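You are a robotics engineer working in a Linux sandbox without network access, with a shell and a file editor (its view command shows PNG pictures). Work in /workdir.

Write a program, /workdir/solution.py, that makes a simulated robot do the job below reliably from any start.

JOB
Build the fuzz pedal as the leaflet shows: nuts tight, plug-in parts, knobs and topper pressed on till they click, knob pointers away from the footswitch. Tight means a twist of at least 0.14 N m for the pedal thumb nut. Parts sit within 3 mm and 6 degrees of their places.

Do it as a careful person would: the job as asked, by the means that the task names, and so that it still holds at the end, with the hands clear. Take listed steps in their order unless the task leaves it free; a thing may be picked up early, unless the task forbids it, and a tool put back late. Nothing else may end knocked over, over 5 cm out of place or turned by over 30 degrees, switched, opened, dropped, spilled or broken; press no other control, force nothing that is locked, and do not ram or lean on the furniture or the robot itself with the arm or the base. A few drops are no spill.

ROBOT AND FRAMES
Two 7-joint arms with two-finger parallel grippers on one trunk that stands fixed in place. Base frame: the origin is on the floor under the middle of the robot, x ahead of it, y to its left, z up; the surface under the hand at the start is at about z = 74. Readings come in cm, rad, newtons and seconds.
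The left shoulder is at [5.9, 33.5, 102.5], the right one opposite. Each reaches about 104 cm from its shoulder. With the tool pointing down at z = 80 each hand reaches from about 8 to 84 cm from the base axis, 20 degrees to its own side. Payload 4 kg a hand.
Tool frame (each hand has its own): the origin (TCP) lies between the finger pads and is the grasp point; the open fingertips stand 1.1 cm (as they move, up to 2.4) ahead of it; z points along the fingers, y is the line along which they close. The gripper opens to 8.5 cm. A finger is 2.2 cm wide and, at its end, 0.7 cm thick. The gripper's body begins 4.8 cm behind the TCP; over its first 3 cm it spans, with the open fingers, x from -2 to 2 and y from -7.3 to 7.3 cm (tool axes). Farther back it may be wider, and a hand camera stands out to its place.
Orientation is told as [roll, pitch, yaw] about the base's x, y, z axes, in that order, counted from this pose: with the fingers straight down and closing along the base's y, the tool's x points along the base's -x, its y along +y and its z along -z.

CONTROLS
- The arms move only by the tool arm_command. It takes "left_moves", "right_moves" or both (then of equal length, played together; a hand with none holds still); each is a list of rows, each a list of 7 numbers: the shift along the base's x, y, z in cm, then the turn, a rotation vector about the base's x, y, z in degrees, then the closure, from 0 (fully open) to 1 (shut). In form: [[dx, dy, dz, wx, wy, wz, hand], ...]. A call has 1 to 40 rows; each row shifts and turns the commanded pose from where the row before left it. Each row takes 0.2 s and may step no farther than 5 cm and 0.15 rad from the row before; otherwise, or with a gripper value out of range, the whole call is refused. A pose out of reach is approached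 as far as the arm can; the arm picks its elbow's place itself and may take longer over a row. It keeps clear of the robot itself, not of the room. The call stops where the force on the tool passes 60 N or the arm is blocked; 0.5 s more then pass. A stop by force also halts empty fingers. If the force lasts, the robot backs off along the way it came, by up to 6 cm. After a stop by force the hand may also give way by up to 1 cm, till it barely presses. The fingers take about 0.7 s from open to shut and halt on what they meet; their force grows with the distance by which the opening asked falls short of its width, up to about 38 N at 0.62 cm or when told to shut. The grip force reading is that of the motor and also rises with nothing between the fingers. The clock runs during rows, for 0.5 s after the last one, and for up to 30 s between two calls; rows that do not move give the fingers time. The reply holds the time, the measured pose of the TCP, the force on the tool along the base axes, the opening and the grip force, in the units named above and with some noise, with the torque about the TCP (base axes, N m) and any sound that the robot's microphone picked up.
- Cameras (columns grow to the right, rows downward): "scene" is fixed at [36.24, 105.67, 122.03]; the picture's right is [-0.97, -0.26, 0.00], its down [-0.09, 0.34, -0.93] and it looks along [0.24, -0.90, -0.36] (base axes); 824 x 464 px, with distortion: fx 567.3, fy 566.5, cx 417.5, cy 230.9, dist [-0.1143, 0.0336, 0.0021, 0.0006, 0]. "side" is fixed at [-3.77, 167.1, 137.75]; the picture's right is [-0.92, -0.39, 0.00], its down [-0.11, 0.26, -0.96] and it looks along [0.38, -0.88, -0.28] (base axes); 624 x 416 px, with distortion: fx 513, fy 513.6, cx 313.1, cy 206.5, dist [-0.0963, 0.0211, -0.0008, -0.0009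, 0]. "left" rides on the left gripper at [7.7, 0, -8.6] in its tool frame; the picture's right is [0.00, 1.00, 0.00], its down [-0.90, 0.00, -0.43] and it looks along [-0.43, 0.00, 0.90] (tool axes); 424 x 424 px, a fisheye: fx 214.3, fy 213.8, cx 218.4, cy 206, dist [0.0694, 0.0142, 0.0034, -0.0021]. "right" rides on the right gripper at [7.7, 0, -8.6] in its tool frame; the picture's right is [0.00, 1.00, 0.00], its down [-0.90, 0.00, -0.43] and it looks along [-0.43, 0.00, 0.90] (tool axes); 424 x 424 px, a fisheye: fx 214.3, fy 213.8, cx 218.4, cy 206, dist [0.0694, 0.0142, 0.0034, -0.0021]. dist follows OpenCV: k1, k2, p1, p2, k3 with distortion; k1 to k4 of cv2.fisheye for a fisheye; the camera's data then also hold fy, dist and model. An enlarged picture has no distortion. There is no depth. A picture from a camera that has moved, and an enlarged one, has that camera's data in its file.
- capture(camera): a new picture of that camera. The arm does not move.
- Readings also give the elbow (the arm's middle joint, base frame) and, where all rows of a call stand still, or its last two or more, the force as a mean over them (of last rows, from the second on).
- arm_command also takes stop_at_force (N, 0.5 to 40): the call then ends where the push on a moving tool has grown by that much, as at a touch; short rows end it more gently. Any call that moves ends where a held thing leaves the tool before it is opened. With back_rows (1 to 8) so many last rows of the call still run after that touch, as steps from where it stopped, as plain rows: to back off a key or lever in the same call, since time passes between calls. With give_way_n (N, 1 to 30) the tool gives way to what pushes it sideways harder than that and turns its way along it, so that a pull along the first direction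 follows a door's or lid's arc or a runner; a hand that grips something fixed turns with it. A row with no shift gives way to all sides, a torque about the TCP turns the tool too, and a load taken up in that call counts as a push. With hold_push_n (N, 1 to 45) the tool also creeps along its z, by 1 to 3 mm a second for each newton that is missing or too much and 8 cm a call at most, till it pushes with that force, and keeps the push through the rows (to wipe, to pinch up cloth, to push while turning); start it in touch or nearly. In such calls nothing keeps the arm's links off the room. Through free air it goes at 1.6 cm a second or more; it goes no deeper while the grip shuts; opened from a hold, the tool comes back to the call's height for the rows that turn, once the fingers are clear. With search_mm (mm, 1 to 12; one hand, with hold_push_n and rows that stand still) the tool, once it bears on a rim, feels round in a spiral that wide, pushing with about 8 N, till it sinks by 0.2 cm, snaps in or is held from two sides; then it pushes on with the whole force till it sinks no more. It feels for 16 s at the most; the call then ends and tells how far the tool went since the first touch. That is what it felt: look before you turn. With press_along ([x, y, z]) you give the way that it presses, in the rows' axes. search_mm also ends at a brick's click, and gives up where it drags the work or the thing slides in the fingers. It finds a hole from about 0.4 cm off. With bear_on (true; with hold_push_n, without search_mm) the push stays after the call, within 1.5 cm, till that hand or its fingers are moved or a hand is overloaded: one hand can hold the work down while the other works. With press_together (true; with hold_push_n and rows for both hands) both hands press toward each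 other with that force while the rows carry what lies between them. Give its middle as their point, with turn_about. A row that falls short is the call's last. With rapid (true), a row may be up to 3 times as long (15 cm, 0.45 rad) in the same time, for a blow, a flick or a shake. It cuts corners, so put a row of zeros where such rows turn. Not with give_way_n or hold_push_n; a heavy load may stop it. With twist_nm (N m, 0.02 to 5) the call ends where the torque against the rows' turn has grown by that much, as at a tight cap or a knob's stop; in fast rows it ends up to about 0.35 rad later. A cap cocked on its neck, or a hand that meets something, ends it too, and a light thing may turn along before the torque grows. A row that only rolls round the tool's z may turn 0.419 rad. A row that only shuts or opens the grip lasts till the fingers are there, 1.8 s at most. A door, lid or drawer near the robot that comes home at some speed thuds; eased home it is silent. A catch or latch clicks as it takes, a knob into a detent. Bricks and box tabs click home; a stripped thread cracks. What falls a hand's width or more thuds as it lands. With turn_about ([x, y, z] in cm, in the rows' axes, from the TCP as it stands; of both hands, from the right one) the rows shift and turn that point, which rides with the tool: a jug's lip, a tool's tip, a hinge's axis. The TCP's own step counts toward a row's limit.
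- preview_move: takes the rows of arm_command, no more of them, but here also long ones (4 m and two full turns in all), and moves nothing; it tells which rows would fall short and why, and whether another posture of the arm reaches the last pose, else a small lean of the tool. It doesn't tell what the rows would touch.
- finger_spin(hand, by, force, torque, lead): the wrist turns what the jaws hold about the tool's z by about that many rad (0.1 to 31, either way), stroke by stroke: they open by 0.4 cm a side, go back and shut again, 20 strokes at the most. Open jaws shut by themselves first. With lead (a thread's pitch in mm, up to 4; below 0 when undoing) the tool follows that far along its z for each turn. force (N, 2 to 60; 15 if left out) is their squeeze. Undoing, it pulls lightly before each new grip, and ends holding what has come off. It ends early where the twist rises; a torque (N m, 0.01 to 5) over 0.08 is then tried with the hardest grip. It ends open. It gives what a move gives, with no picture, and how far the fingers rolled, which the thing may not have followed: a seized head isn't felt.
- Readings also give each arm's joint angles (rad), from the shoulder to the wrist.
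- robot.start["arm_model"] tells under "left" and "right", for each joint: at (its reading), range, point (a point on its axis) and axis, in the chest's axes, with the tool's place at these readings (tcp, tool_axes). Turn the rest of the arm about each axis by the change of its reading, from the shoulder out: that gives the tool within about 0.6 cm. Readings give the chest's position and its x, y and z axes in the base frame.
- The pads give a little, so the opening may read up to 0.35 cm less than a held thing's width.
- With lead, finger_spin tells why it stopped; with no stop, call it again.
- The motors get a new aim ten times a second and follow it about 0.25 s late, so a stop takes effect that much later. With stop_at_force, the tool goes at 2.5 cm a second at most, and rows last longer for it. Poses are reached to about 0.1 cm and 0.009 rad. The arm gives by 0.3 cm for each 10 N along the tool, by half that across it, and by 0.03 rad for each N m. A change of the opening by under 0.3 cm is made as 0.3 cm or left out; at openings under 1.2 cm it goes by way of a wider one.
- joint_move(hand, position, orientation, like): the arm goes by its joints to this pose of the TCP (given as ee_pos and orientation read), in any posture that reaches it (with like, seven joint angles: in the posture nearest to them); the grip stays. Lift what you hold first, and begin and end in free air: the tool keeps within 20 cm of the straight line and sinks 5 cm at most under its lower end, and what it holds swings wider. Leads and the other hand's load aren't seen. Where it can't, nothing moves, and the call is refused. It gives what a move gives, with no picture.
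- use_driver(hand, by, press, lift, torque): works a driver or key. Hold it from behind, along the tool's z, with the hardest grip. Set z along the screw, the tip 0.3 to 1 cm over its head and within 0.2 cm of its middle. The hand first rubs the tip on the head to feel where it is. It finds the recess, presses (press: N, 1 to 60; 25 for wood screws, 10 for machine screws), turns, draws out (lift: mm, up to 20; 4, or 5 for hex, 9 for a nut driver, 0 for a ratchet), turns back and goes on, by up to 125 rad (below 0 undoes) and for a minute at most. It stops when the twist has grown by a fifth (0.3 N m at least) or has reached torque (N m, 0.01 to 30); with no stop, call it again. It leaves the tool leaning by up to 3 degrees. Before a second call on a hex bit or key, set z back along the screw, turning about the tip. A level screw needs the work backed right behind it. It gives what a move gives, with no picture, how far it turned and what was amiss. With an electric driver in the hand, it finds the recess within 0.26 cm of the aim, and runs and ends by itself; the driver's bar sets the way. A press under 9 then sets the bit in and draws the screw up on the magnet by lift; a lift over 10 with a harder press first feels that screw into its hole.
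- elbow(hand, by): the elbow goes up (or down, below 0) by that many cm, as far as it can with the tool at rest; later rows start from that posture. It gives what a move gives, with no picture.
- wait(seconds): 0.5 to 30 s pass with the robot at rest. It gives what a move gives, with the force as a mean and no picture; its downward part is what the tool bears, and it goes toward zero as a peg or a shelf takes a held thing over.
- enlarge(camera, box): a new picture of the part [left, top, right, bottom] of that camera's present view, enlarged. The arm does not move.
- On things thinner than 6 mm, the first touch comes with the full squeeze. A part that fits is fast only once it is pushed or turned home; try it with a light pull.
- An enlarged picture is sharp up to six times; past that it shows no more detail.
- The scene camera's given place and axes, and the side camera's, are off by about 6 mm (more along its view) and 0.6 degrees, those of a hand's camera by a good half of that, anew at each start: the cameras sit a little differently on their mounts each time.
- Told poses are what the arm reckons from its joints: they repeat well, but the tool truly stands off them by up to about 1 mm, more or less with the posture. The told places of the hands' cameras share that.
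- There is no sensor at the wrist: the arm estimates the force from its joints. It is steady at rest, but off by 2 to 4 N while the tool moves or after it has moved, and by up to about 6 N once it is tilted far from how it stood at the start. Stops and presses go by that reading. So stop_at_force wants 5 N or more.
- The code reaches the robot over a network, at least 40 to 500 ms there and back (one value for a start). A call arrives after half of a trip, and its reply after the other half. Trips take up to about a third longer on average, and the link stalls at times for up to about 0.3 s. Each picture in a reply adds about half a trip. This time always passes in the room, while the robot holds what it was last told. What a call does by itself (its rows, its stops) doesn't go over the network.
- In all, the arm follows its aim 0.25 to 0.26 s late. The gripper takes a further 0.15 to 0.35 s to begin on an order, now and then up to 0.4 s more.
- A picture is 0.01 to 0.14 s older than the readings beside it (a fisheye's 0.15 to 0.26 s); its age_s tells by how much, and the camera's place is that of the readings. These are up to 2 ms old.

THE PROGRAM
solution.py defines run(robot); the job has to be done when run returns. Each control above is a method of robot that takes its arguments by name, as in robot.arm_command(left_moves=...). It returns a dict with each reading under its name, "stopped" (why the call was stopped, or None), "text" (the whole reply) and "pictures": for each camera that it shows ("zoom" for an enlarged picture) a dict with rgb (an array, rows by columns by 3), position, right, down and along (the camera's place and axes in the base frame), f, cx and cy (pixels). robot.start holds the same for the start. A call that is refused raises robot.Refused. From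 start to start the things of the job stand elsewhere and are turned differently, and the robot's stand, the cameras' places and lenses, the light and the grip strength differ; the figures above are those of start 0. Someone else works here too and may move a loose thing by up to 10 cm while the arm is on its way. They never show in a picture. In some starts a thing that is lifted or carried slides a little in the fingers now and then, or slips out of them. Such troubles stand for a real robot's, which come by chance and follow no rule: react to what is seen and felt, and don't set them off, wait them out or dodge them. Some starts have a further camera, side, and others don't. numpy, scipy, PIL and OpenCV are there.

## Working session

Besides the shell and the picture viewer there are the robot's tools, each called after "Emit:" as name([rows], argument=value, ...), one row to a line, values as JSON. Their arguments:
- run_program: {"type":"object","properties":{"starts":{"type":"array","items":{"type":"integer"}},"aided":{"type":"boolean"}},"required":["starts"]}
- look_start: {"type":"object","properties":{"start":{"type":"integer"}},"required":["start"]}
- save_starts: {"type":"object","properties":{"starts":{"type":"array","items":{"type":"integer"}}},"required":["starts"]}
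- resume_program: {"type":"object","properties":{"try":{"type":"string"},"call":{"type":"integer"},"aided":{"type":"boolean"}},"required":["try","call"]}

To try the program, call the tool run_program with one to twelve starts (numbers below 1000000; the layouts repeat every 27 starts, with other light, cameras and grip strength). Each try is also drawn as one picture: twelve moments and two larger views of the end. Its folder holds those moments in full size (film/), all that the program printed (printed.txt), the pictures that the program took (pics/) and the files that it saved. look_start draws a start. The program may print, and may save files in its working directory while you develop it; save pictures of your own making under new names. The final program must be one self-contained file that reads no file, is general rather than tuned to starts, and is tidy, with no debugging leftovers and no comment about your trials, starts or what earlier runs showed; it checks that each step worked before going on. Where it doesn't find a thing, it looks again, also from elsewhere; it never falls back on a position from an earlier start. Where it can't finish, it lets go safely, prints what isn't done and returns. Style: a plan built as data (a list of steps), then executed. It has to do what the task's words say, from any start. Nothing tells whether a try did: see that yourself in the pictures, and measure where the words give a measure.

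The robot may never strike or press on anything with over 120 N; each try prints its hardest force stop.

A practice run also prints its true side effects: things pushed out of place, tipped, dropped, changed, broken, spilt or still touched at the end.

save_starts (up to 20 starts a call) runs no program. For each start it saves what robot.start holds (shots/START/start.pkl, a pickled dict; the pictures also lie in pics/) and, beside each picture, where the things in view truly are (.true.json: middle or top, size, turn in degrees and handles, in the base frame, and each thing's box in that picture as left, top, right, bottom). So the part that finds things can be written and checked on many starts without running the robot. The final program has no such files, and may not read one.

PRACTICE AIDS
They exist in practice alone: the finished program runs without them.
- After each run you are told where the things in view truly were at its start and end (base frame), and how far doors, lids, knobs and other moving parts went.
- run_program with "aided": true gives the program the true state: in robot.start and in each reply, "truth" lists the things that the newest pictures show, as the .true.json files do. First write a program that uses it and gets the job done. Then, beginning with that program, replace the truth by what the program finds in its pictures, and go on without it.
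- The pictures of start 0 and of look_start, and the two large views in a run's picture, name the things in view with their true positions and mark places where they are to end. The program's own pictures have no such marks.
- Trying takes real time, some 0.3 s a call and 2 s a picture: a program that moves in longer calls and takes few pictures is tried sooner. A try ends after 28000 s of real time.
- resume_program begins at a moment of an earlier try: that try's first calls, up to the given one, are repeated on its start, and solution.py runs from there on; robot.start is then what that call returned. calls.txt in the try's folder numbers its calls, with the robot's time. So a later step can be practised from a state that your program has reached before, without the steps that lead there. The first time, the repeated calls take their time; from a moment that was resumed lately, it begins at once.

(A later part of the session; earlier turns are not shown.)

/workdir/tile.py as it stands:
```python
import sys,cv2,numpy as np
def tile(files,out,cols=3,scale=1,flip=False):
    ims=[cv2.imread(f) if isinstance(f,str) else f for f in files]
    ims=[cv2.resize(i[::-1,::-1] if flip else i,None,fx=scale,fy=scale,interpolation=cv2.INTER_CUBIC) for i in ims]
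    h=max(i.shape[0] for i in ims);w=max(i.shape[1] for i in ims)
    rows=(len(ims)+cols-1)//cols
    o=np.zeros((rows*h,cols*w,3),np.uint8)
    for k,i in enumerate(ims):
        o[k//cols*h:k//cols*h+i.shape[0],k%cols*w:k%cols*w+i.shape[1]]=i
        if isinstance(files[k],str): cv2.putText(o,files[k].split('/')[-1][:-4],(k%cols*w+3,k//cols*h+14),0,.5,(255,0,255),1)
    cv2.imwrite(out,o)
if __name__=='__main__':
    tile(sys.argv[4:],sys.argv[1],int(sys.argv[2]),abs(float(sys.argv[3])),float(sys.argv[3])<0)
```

View /workdir/pics/b.png

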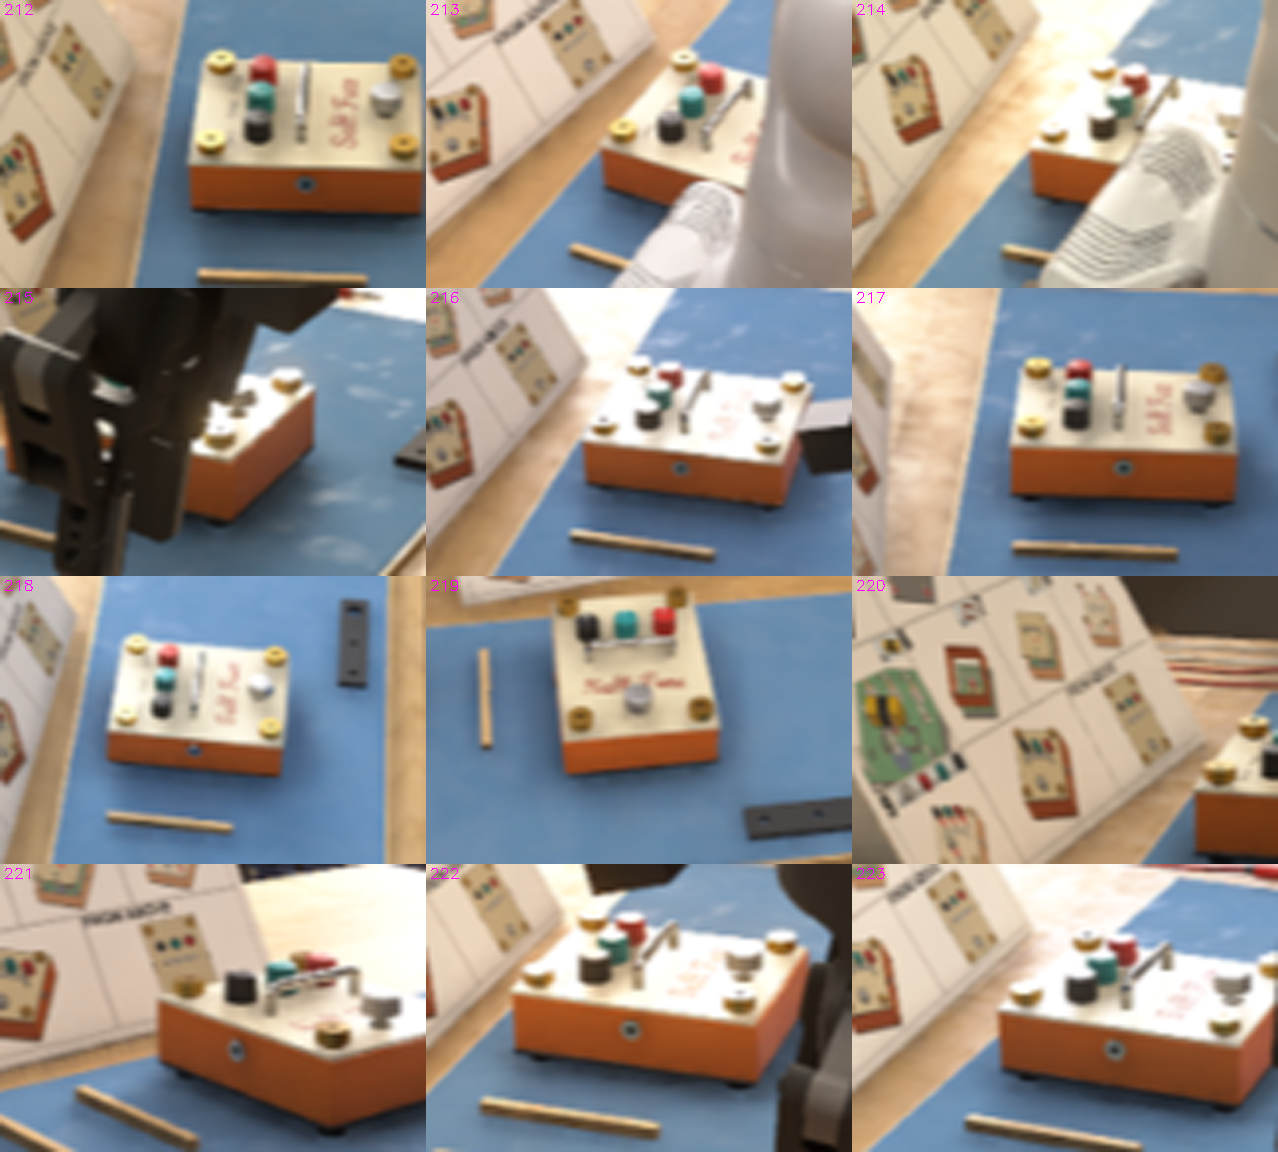

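View /workdir/pics/a.png

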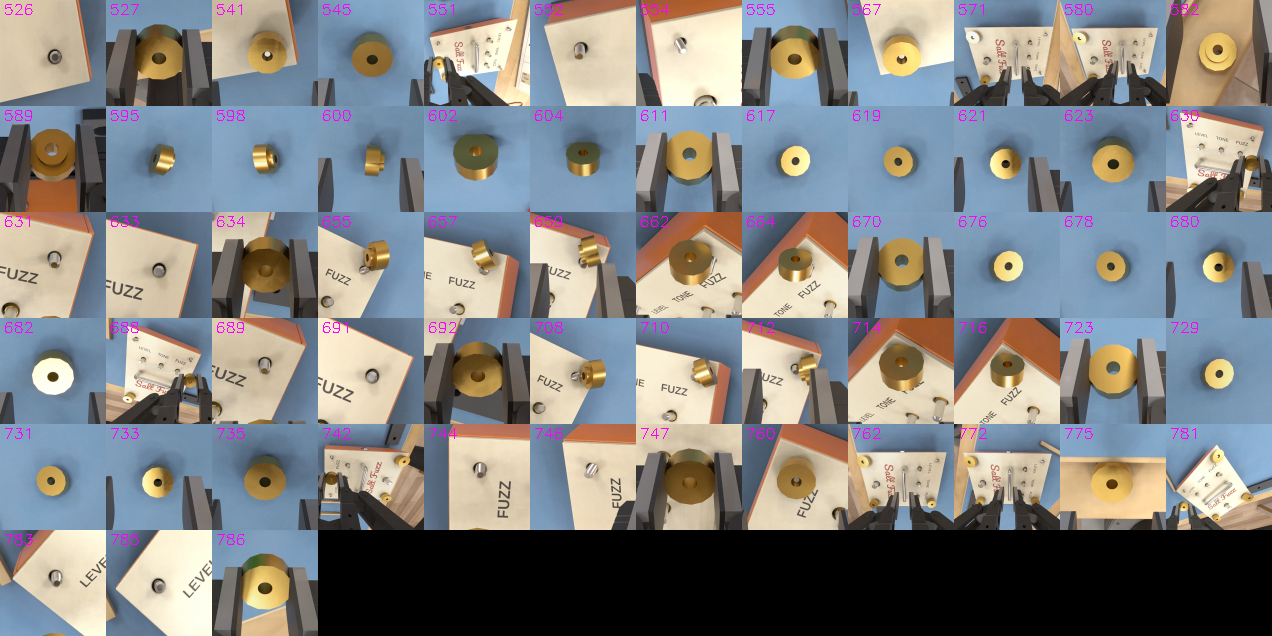

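```bash
cd /workdir && cmp solution.py final_034.py && echo same; wc solution.py; python3 -m py_compile solution.py && echo compiles; grep -nE "open\(|np\.load|pickle|imread|imwrite|truth|\.save" solution.py | head; grep -nE "#" solution.py | head -40; ls
```

```text
same
  2514  15816 125621 solution.py
compiles
21:# ---------------------------------------------------------------------------- poses
100:# ---------------------------------------------------------------------------- shapes
245:# ---------------------------------------------------------------------------- the gripper
288:# ---------------------------------------------------------------------------- the parts
403:# The big parts: half their length and width, and the height of their origin over the mat as they lie ready.
408:# For round parts: the width, and the stretch of the axis along which the pads touch.
414:# Pins and legs, as corner points.
417:# ---------------------------------------------------------------------------- fitting shapes to pictures
587:# ---------------------------------------------------------------------------- telling what a thing is
705:# ---------------------------------------------------------------------------- the bench seen from above
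838:# ---------------------------------------------------------------------------- arms and cameras
906:    # The arm, taken with its elbow up.
969:    # Commands.
1121:# ---------------------------------------------------------------------------- what is where
1222:    # Pictures.
1250:    # The whole bench.
1335:    # Small parts.
1438:# ---------------------------------------------------------------------------- how to hold a part
1446:# A transistor that stands on its head is set down at such a slope that it topples onto its side.
1449:# Where the middle of a grip may lie on the pad: across it, and inward from its tip.
1723:# ---------------------------------------------------------------------------- handling parts
1729:# How a part may sit otherwise than it was taken: nearly as it was, shifted, or turned about the jaws' line too.
1926:# ---------------------------------------------------------------------------- building the pedal
1936:# What shows the pedal's pose, by the last big part put on, and the tips that stand through the face plate.
1943:# A transistor's can mirrors what is around it, so its lean is told from how its lid stands over its socket.
1969:    # Getting a part to its seat.
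2148:    # Push fits.
2214:    # Nuts.
2240:    # The actions of the plan.
2330:    # Making room for the fingers, and bringing the posts within reach of an upright hand.
2444:    # Going through the plan.
__pycache__
anch.pkl
build.py
cal
chk.py
d1.py
d2.py
dv.py
e1.py
e2.py
e3.py
e4.py
e5.py
e6.py
ed1.py
ed2.py
ed3.py
ed4.py
ed5.py
ed6.py
ed7.py
explib.py
fi.py
fi2.py
fin.py
final_033.py
final_034.py
full.py
fv.py
g.py
inhand.pkl
inhand_fits.pkl
insp.pkl
kin.py
lastv.py
lg.py
lib.py
m1.py
m2.py
m3.py
m4.py
m5.py
mem.txt
mk.py
mkres.py
mosaics.pkl
mounts.pkl
mx.py
o1.txt
o2.txt
off.py
pics
plates.pkl
pr.py
r1.py
r2.py
rec.py
rect.py
ref.pkl
runs
shots
solution.py
src
src_024
src_025
src_027
src_028
src_029
src_031
src_032
start0
sv.py
t1.py
t10.py
t11.py
t12.py
t13.py
t14.py
t15.py
t16.py
t17.py
t18.py
t19.py
t2.py
t20.py
t21.py
t22.py
t23.py
t24.py
t25.py
t26.py
t27.py
t28.py
t29.py
t3.py
t30.py
t31.py
t32.py
t33.py
t34.py
t35.py
t36.py
t37.py
t38.py
t39.py
t4.py
t40.py
t41.py
t42.py
t43.py
t44.py
t45.py
t46.py
t47.py
t48.py
t49.py
t5.py
t50.py
t51.py
t52.py
t53.py
t54.py
t55.py
t56.py
t57.py
t58.py
t59.py
t6.py
t60.py
t61.py
t62.py
t63.py
t64.py
t65.py
t66.py
t67.py
t68.py
t69.py
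t7.py
t70.py
t71.py
t72.py
t73.py
t74.py
t75.py
t76.py
t8.py
t9.py
tile.py
tl.py
topv.py
truth.py
zs.py
zv.py
```

```bash
cd /workdir && cat topv.py; echo ----; cat lastv.py; echo ----; cat zs.py; ls runs | tail -30; for s in 213 214 220; do d=$(ls -d runs/*034*$s* 2>/dev/null | head -1); echo $d; ls $d; ls $d/pics | tail -12; tail -8 $d/printed.txt; done
```

```text
"""python3 topv.py prefix: an inspection view of the topper (the widest view before the black knob) and the last film moment"""
import sys,glob,cv2,numpy as np
from tile import tile
ims=[]
for d in sorted(glob.glob(f'runs/{sys.argv[1]}_start*')):
    im=cv2.imread(sorted(glob.glob(d+'/film/*.png'))[-1]);h,w=im.shape[:2]
    hsv=cv2.cvtColor(im,cv2.COLOR_BGR2HSV);m=(hsv[...,0]>4)&(hsv[...,0]<13)&(hsv[...,1]>190)&(hsv[...,2]>130);m[:int(h*.42)]=0;m[:,:int(w*.3)]=0;m[:,int(w*.62):]=0
    y,x=np.median(np.argwhere(m),0)
    im=cv2.resize(cv2.getRectSubPix(im,(int(w*.17),int(w*.115)),(float(x),float(y-8))),(426,288),interpolation=cv2.INTER_CUBIC)
    cv2.putText(im,d.split('start')[1],(3,14),0,.5,(255,0,255),1);ims.append(im)
tile(ims,'pics/b.png',3,1)
----
"""python3 lastv.py prefix: the last picture of the pedal in each try"""
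import sys,glob,cv2,numpy as np
from tile import tile
ims=[]
for d in sorted(glob.glob(f'runs/{sys.argv[1]}_start*')):
    F=sorted((int(f.split('/')[-1].split('_')[0]),f) for f in glob.glob(d+'/pics/*_zoom.png'))
    im=cv2.resize(cv2.imread(F[-1][1]),(320,320),interpolation=cv2.INTER_AREA);cv2.putText(im,d.split('start')[1],(3,14),0,.5,(255,0,255),1);ims.append(im)
tile(ims,'pics/a.png',4,1)
----
"""python3 zs.py rundir first last [cols] [size]: sheet of the zoom pictures"""
import sys,glob,cv2,numpy as np
from tile import tile
d='runs/'+sys.argv[1];a,b=int(sys.argv[2]),int(sys.argv[3]);cols=int(sys.argv[4]) if len(sys.argv)>4 else 6;S=int(sys.argv[5]) if len(sys.argv)>5 else 220
F=sorted((int(f.split('/')[-1].split('_')[0]),f) for f in glob.glob(d+'/pics/*_zoom.png'))
ims=[]
for n,f in F:
    if a<=n<=b:
        im=cv2.resize(cv2.imread(f),(S,S),interpolation=cv2.INTER_AREA);im=(255*(im/255.)**.8).astype(np.uint8);cv2.putText(im,str(n),(3,14),0,.5,(255,0,255),1);ims.append(im)
tile(ims,'pics/a.png',cols,1);print(len(ims))
032_start168
032_start169
032_start170
032_start171
032_start172
032_start173
033_start200
033_start201
033_start202
033_start203
033_start204
033_start205
033_start206
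033_start207
033_start208
033_start209
033_start210
033_start211
034_start212
034_start213
034_start214
034_start215
034_start216
034_start217
034_start218
034_start219
034_start220
034_start221
034_start222
034_start223
runs/034_start213
calls.txt
film
film.png
pics
printed.txt
solution.py
915_zoom.json
915_zoom.png
916_zoom.json
916_zoom.png
929_zoom.json
929_zoom.png
931_zoom.json
931_zoom.png
933_zoom.json
933_zoom.png
934_zoom.json
934_zoom.png
Trying to lay the circuit board: the left hand was stopped on its way: stopped in row 8 (left hand): the held thing left the tool; the commanded pose is now the measured one.
The pedal is built.
runs/034_start214
calls.txt
film
film.png
pics
printed.txt
solution.py
986_zoom.json
986_zoom.png
987_zoom.json
987_zoom.png
989_zoom.json
989_zoom.png
995_zoom.json
995_zoom.png
997_zoom.json
997_zoom.png
999_zoom.json
999_zoom.png
Trying to lay the wall frame: the wall frame does not go into its seat.
Trying to press the red knob: the fingers met something on their way to the red knob.
The pedal is built.
runs/034_start220
calls.txt
film
film.png
pics
printed.txt
solution.py
856_zoom.json
856_zoom.png
869_zoom.json
869_zoom.png
884_zoom.json
884_zoom.png
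886_zoom.json
886_zoom.png
888_zoom.json
888_zoom.png
889_zoom.json
889_zoom.png
The pedal is built.
```

```bash
cd /workdir && cat > top3.py <<'E'
import glob,cv2,numpy as np
from tile import tile
ims=[]
for s in (213,214,220):
    d=f'runs/034_start{s}'
    F=sorted((int(f.split('/')[-1].split('_')[0]),f) for f in glob.glob(d+'/pics/*_zoom.png'))
    for n,f in F[-36:]:
        im=cv2.resize(cv2.imread(f),(130,130),interpolation=cv2.INTER_AREA);im=(255*(im/255.)**.8).astype(np.uint8)
        cv2.putText(im,f'{s}:{n}',(3,12),0,.4,(255,0,255),1);ims.append(im)
tile(ims,'pics/a.png',12,1)
E
python3 top3.py; python3 topv.py 034; grep -n "PLAN" -A32 solution.py | sed -n 1,60p
```

```text
2485:PLAN = [Step("get_ready"),
2486-        Step("take_stock"),
2487-        *(Step("lay", SPACER, (*xy, 0.6), POST_TOP) for xy in POSTS),
2488-        Step("lay", BOARD, lead_in=POST_TOP - 1.2),
2489-        *push_fit(MODULE, (*MODULE_SOCKET, 2.61), 0.5),
2490-        *push_fit(TRANSISTOR, (*SOCKETS[0], 2.56), 0.5),
2491-        *push_fit(TRANSISTOR, (*SOCKETS[1], 2.56), 0.5),
2492-        Step("tuck_in", BATTERY, (*CRADLE, 2.21), 0.6),
2493-        Step("make_room"),
2494-        Step("lay", FRAME, lead_in=1.4),
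2495-        Step("lay", FACE, lead_in=1.9),
2496-        *(Step("screw", NUT, (*xy, FACE_TOP + 0.6), POST_TOP - FACE_TOP) for xy in POSTS[::-1]),
2497-        Step("slide_back"),
2498-        *push_fit(TOPPER, (*FOOTSWITCH, 5.7), 0.8),
2499-        *push_fit(BLACK_KNOB, (*POTS[0], 5.5), 1.0),
2500-        *push_fit(TEAL_KNOB, (*POTS[1], 5.5), 1.0),
2501-        *push_fit(RED_KNOB, (*POTS[2], 5.5), 1.0)]
2502-
2503-
2504-def run(robot):
2505-    builder, undone = Builder(Rig(robot)), []
2506:    for number, step in enumerate(PLAN):
2507:        if builder.perform(step, PLAN[number + 1:]):
2508-            continue
2509-        if step.action != "straighten":
2510:            undone += PLAN[number:]
2511-            break
2512-        undone.append(step)
2513-    builder.withdraw()
2514-    print("Not done: " + "; ".join(map(str, undone)) + "." if undone else "The pedal is built.")
```

View /workdir/pics/a.png

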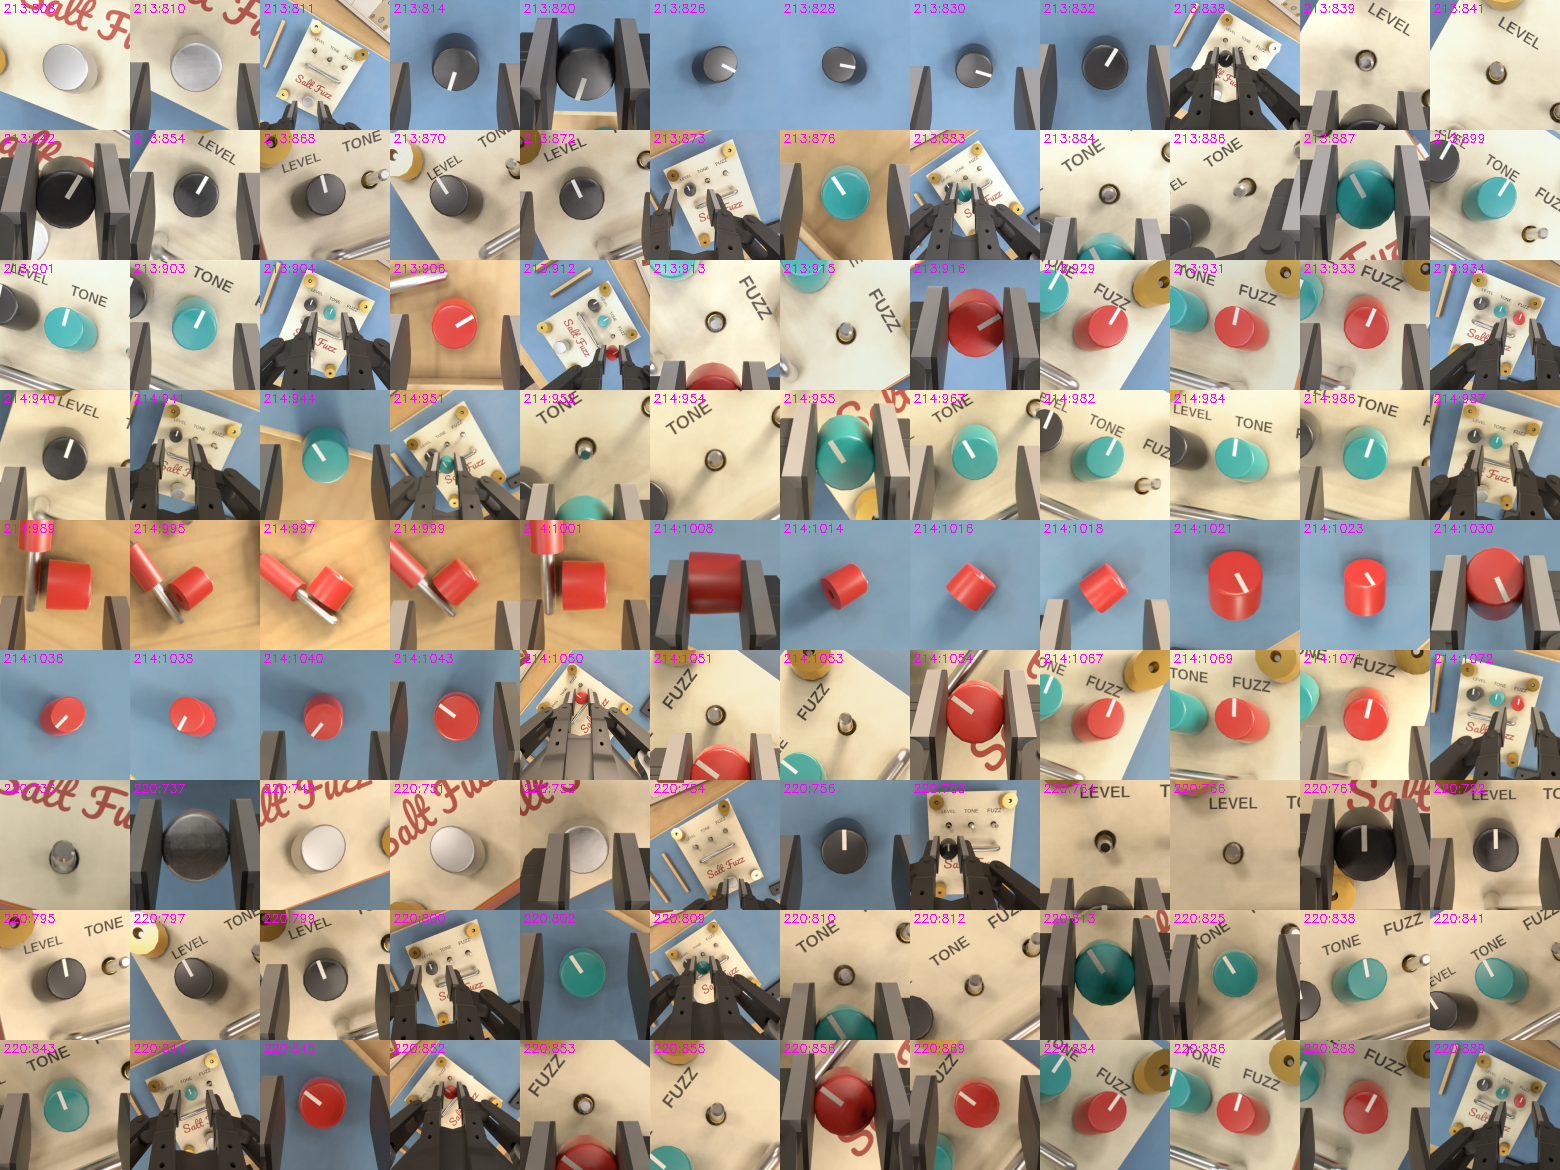

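View /workdir/runs/034_start213/film.png

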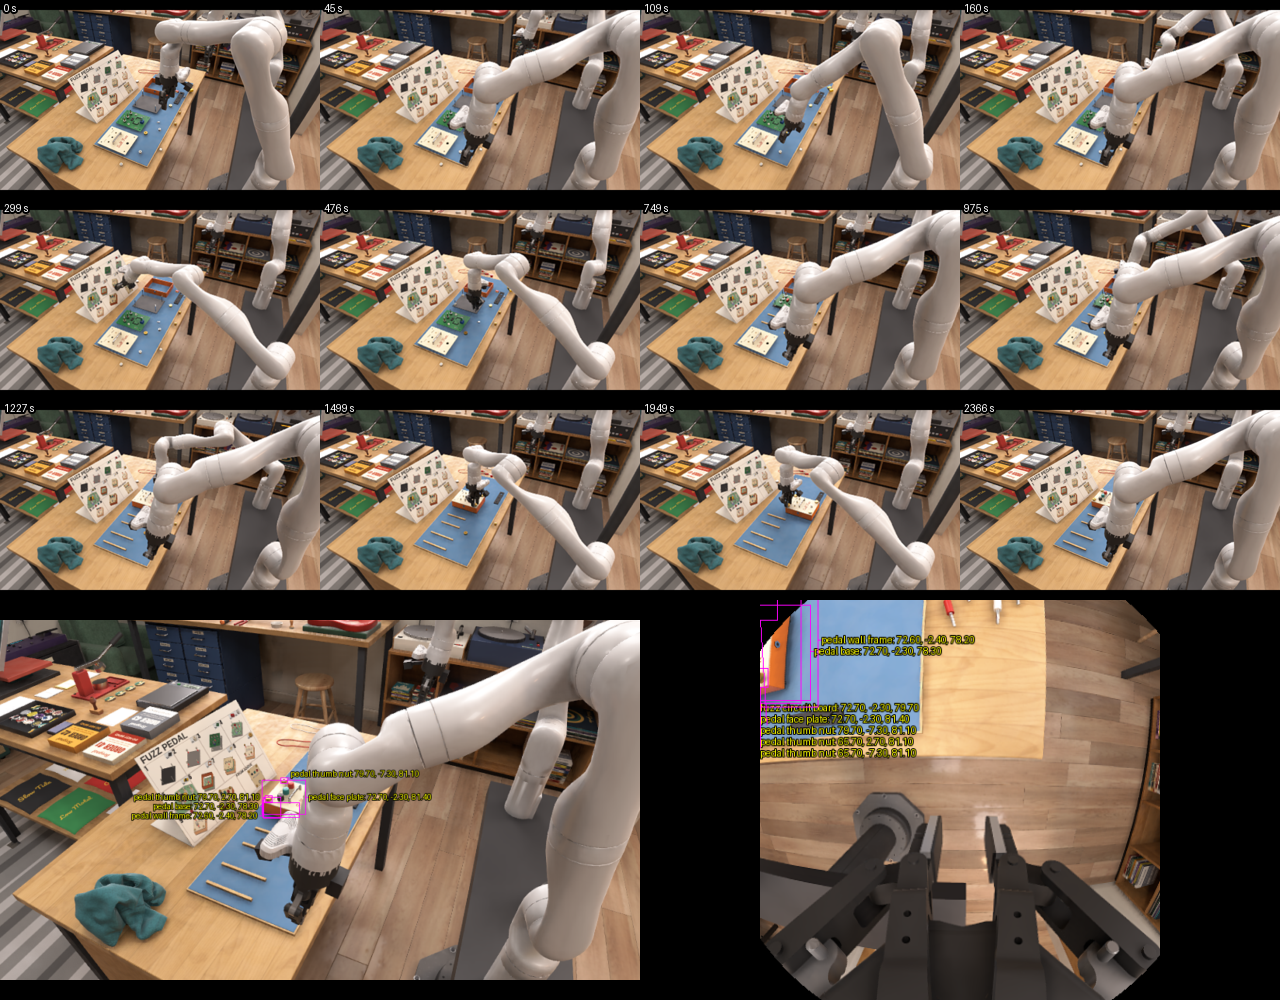

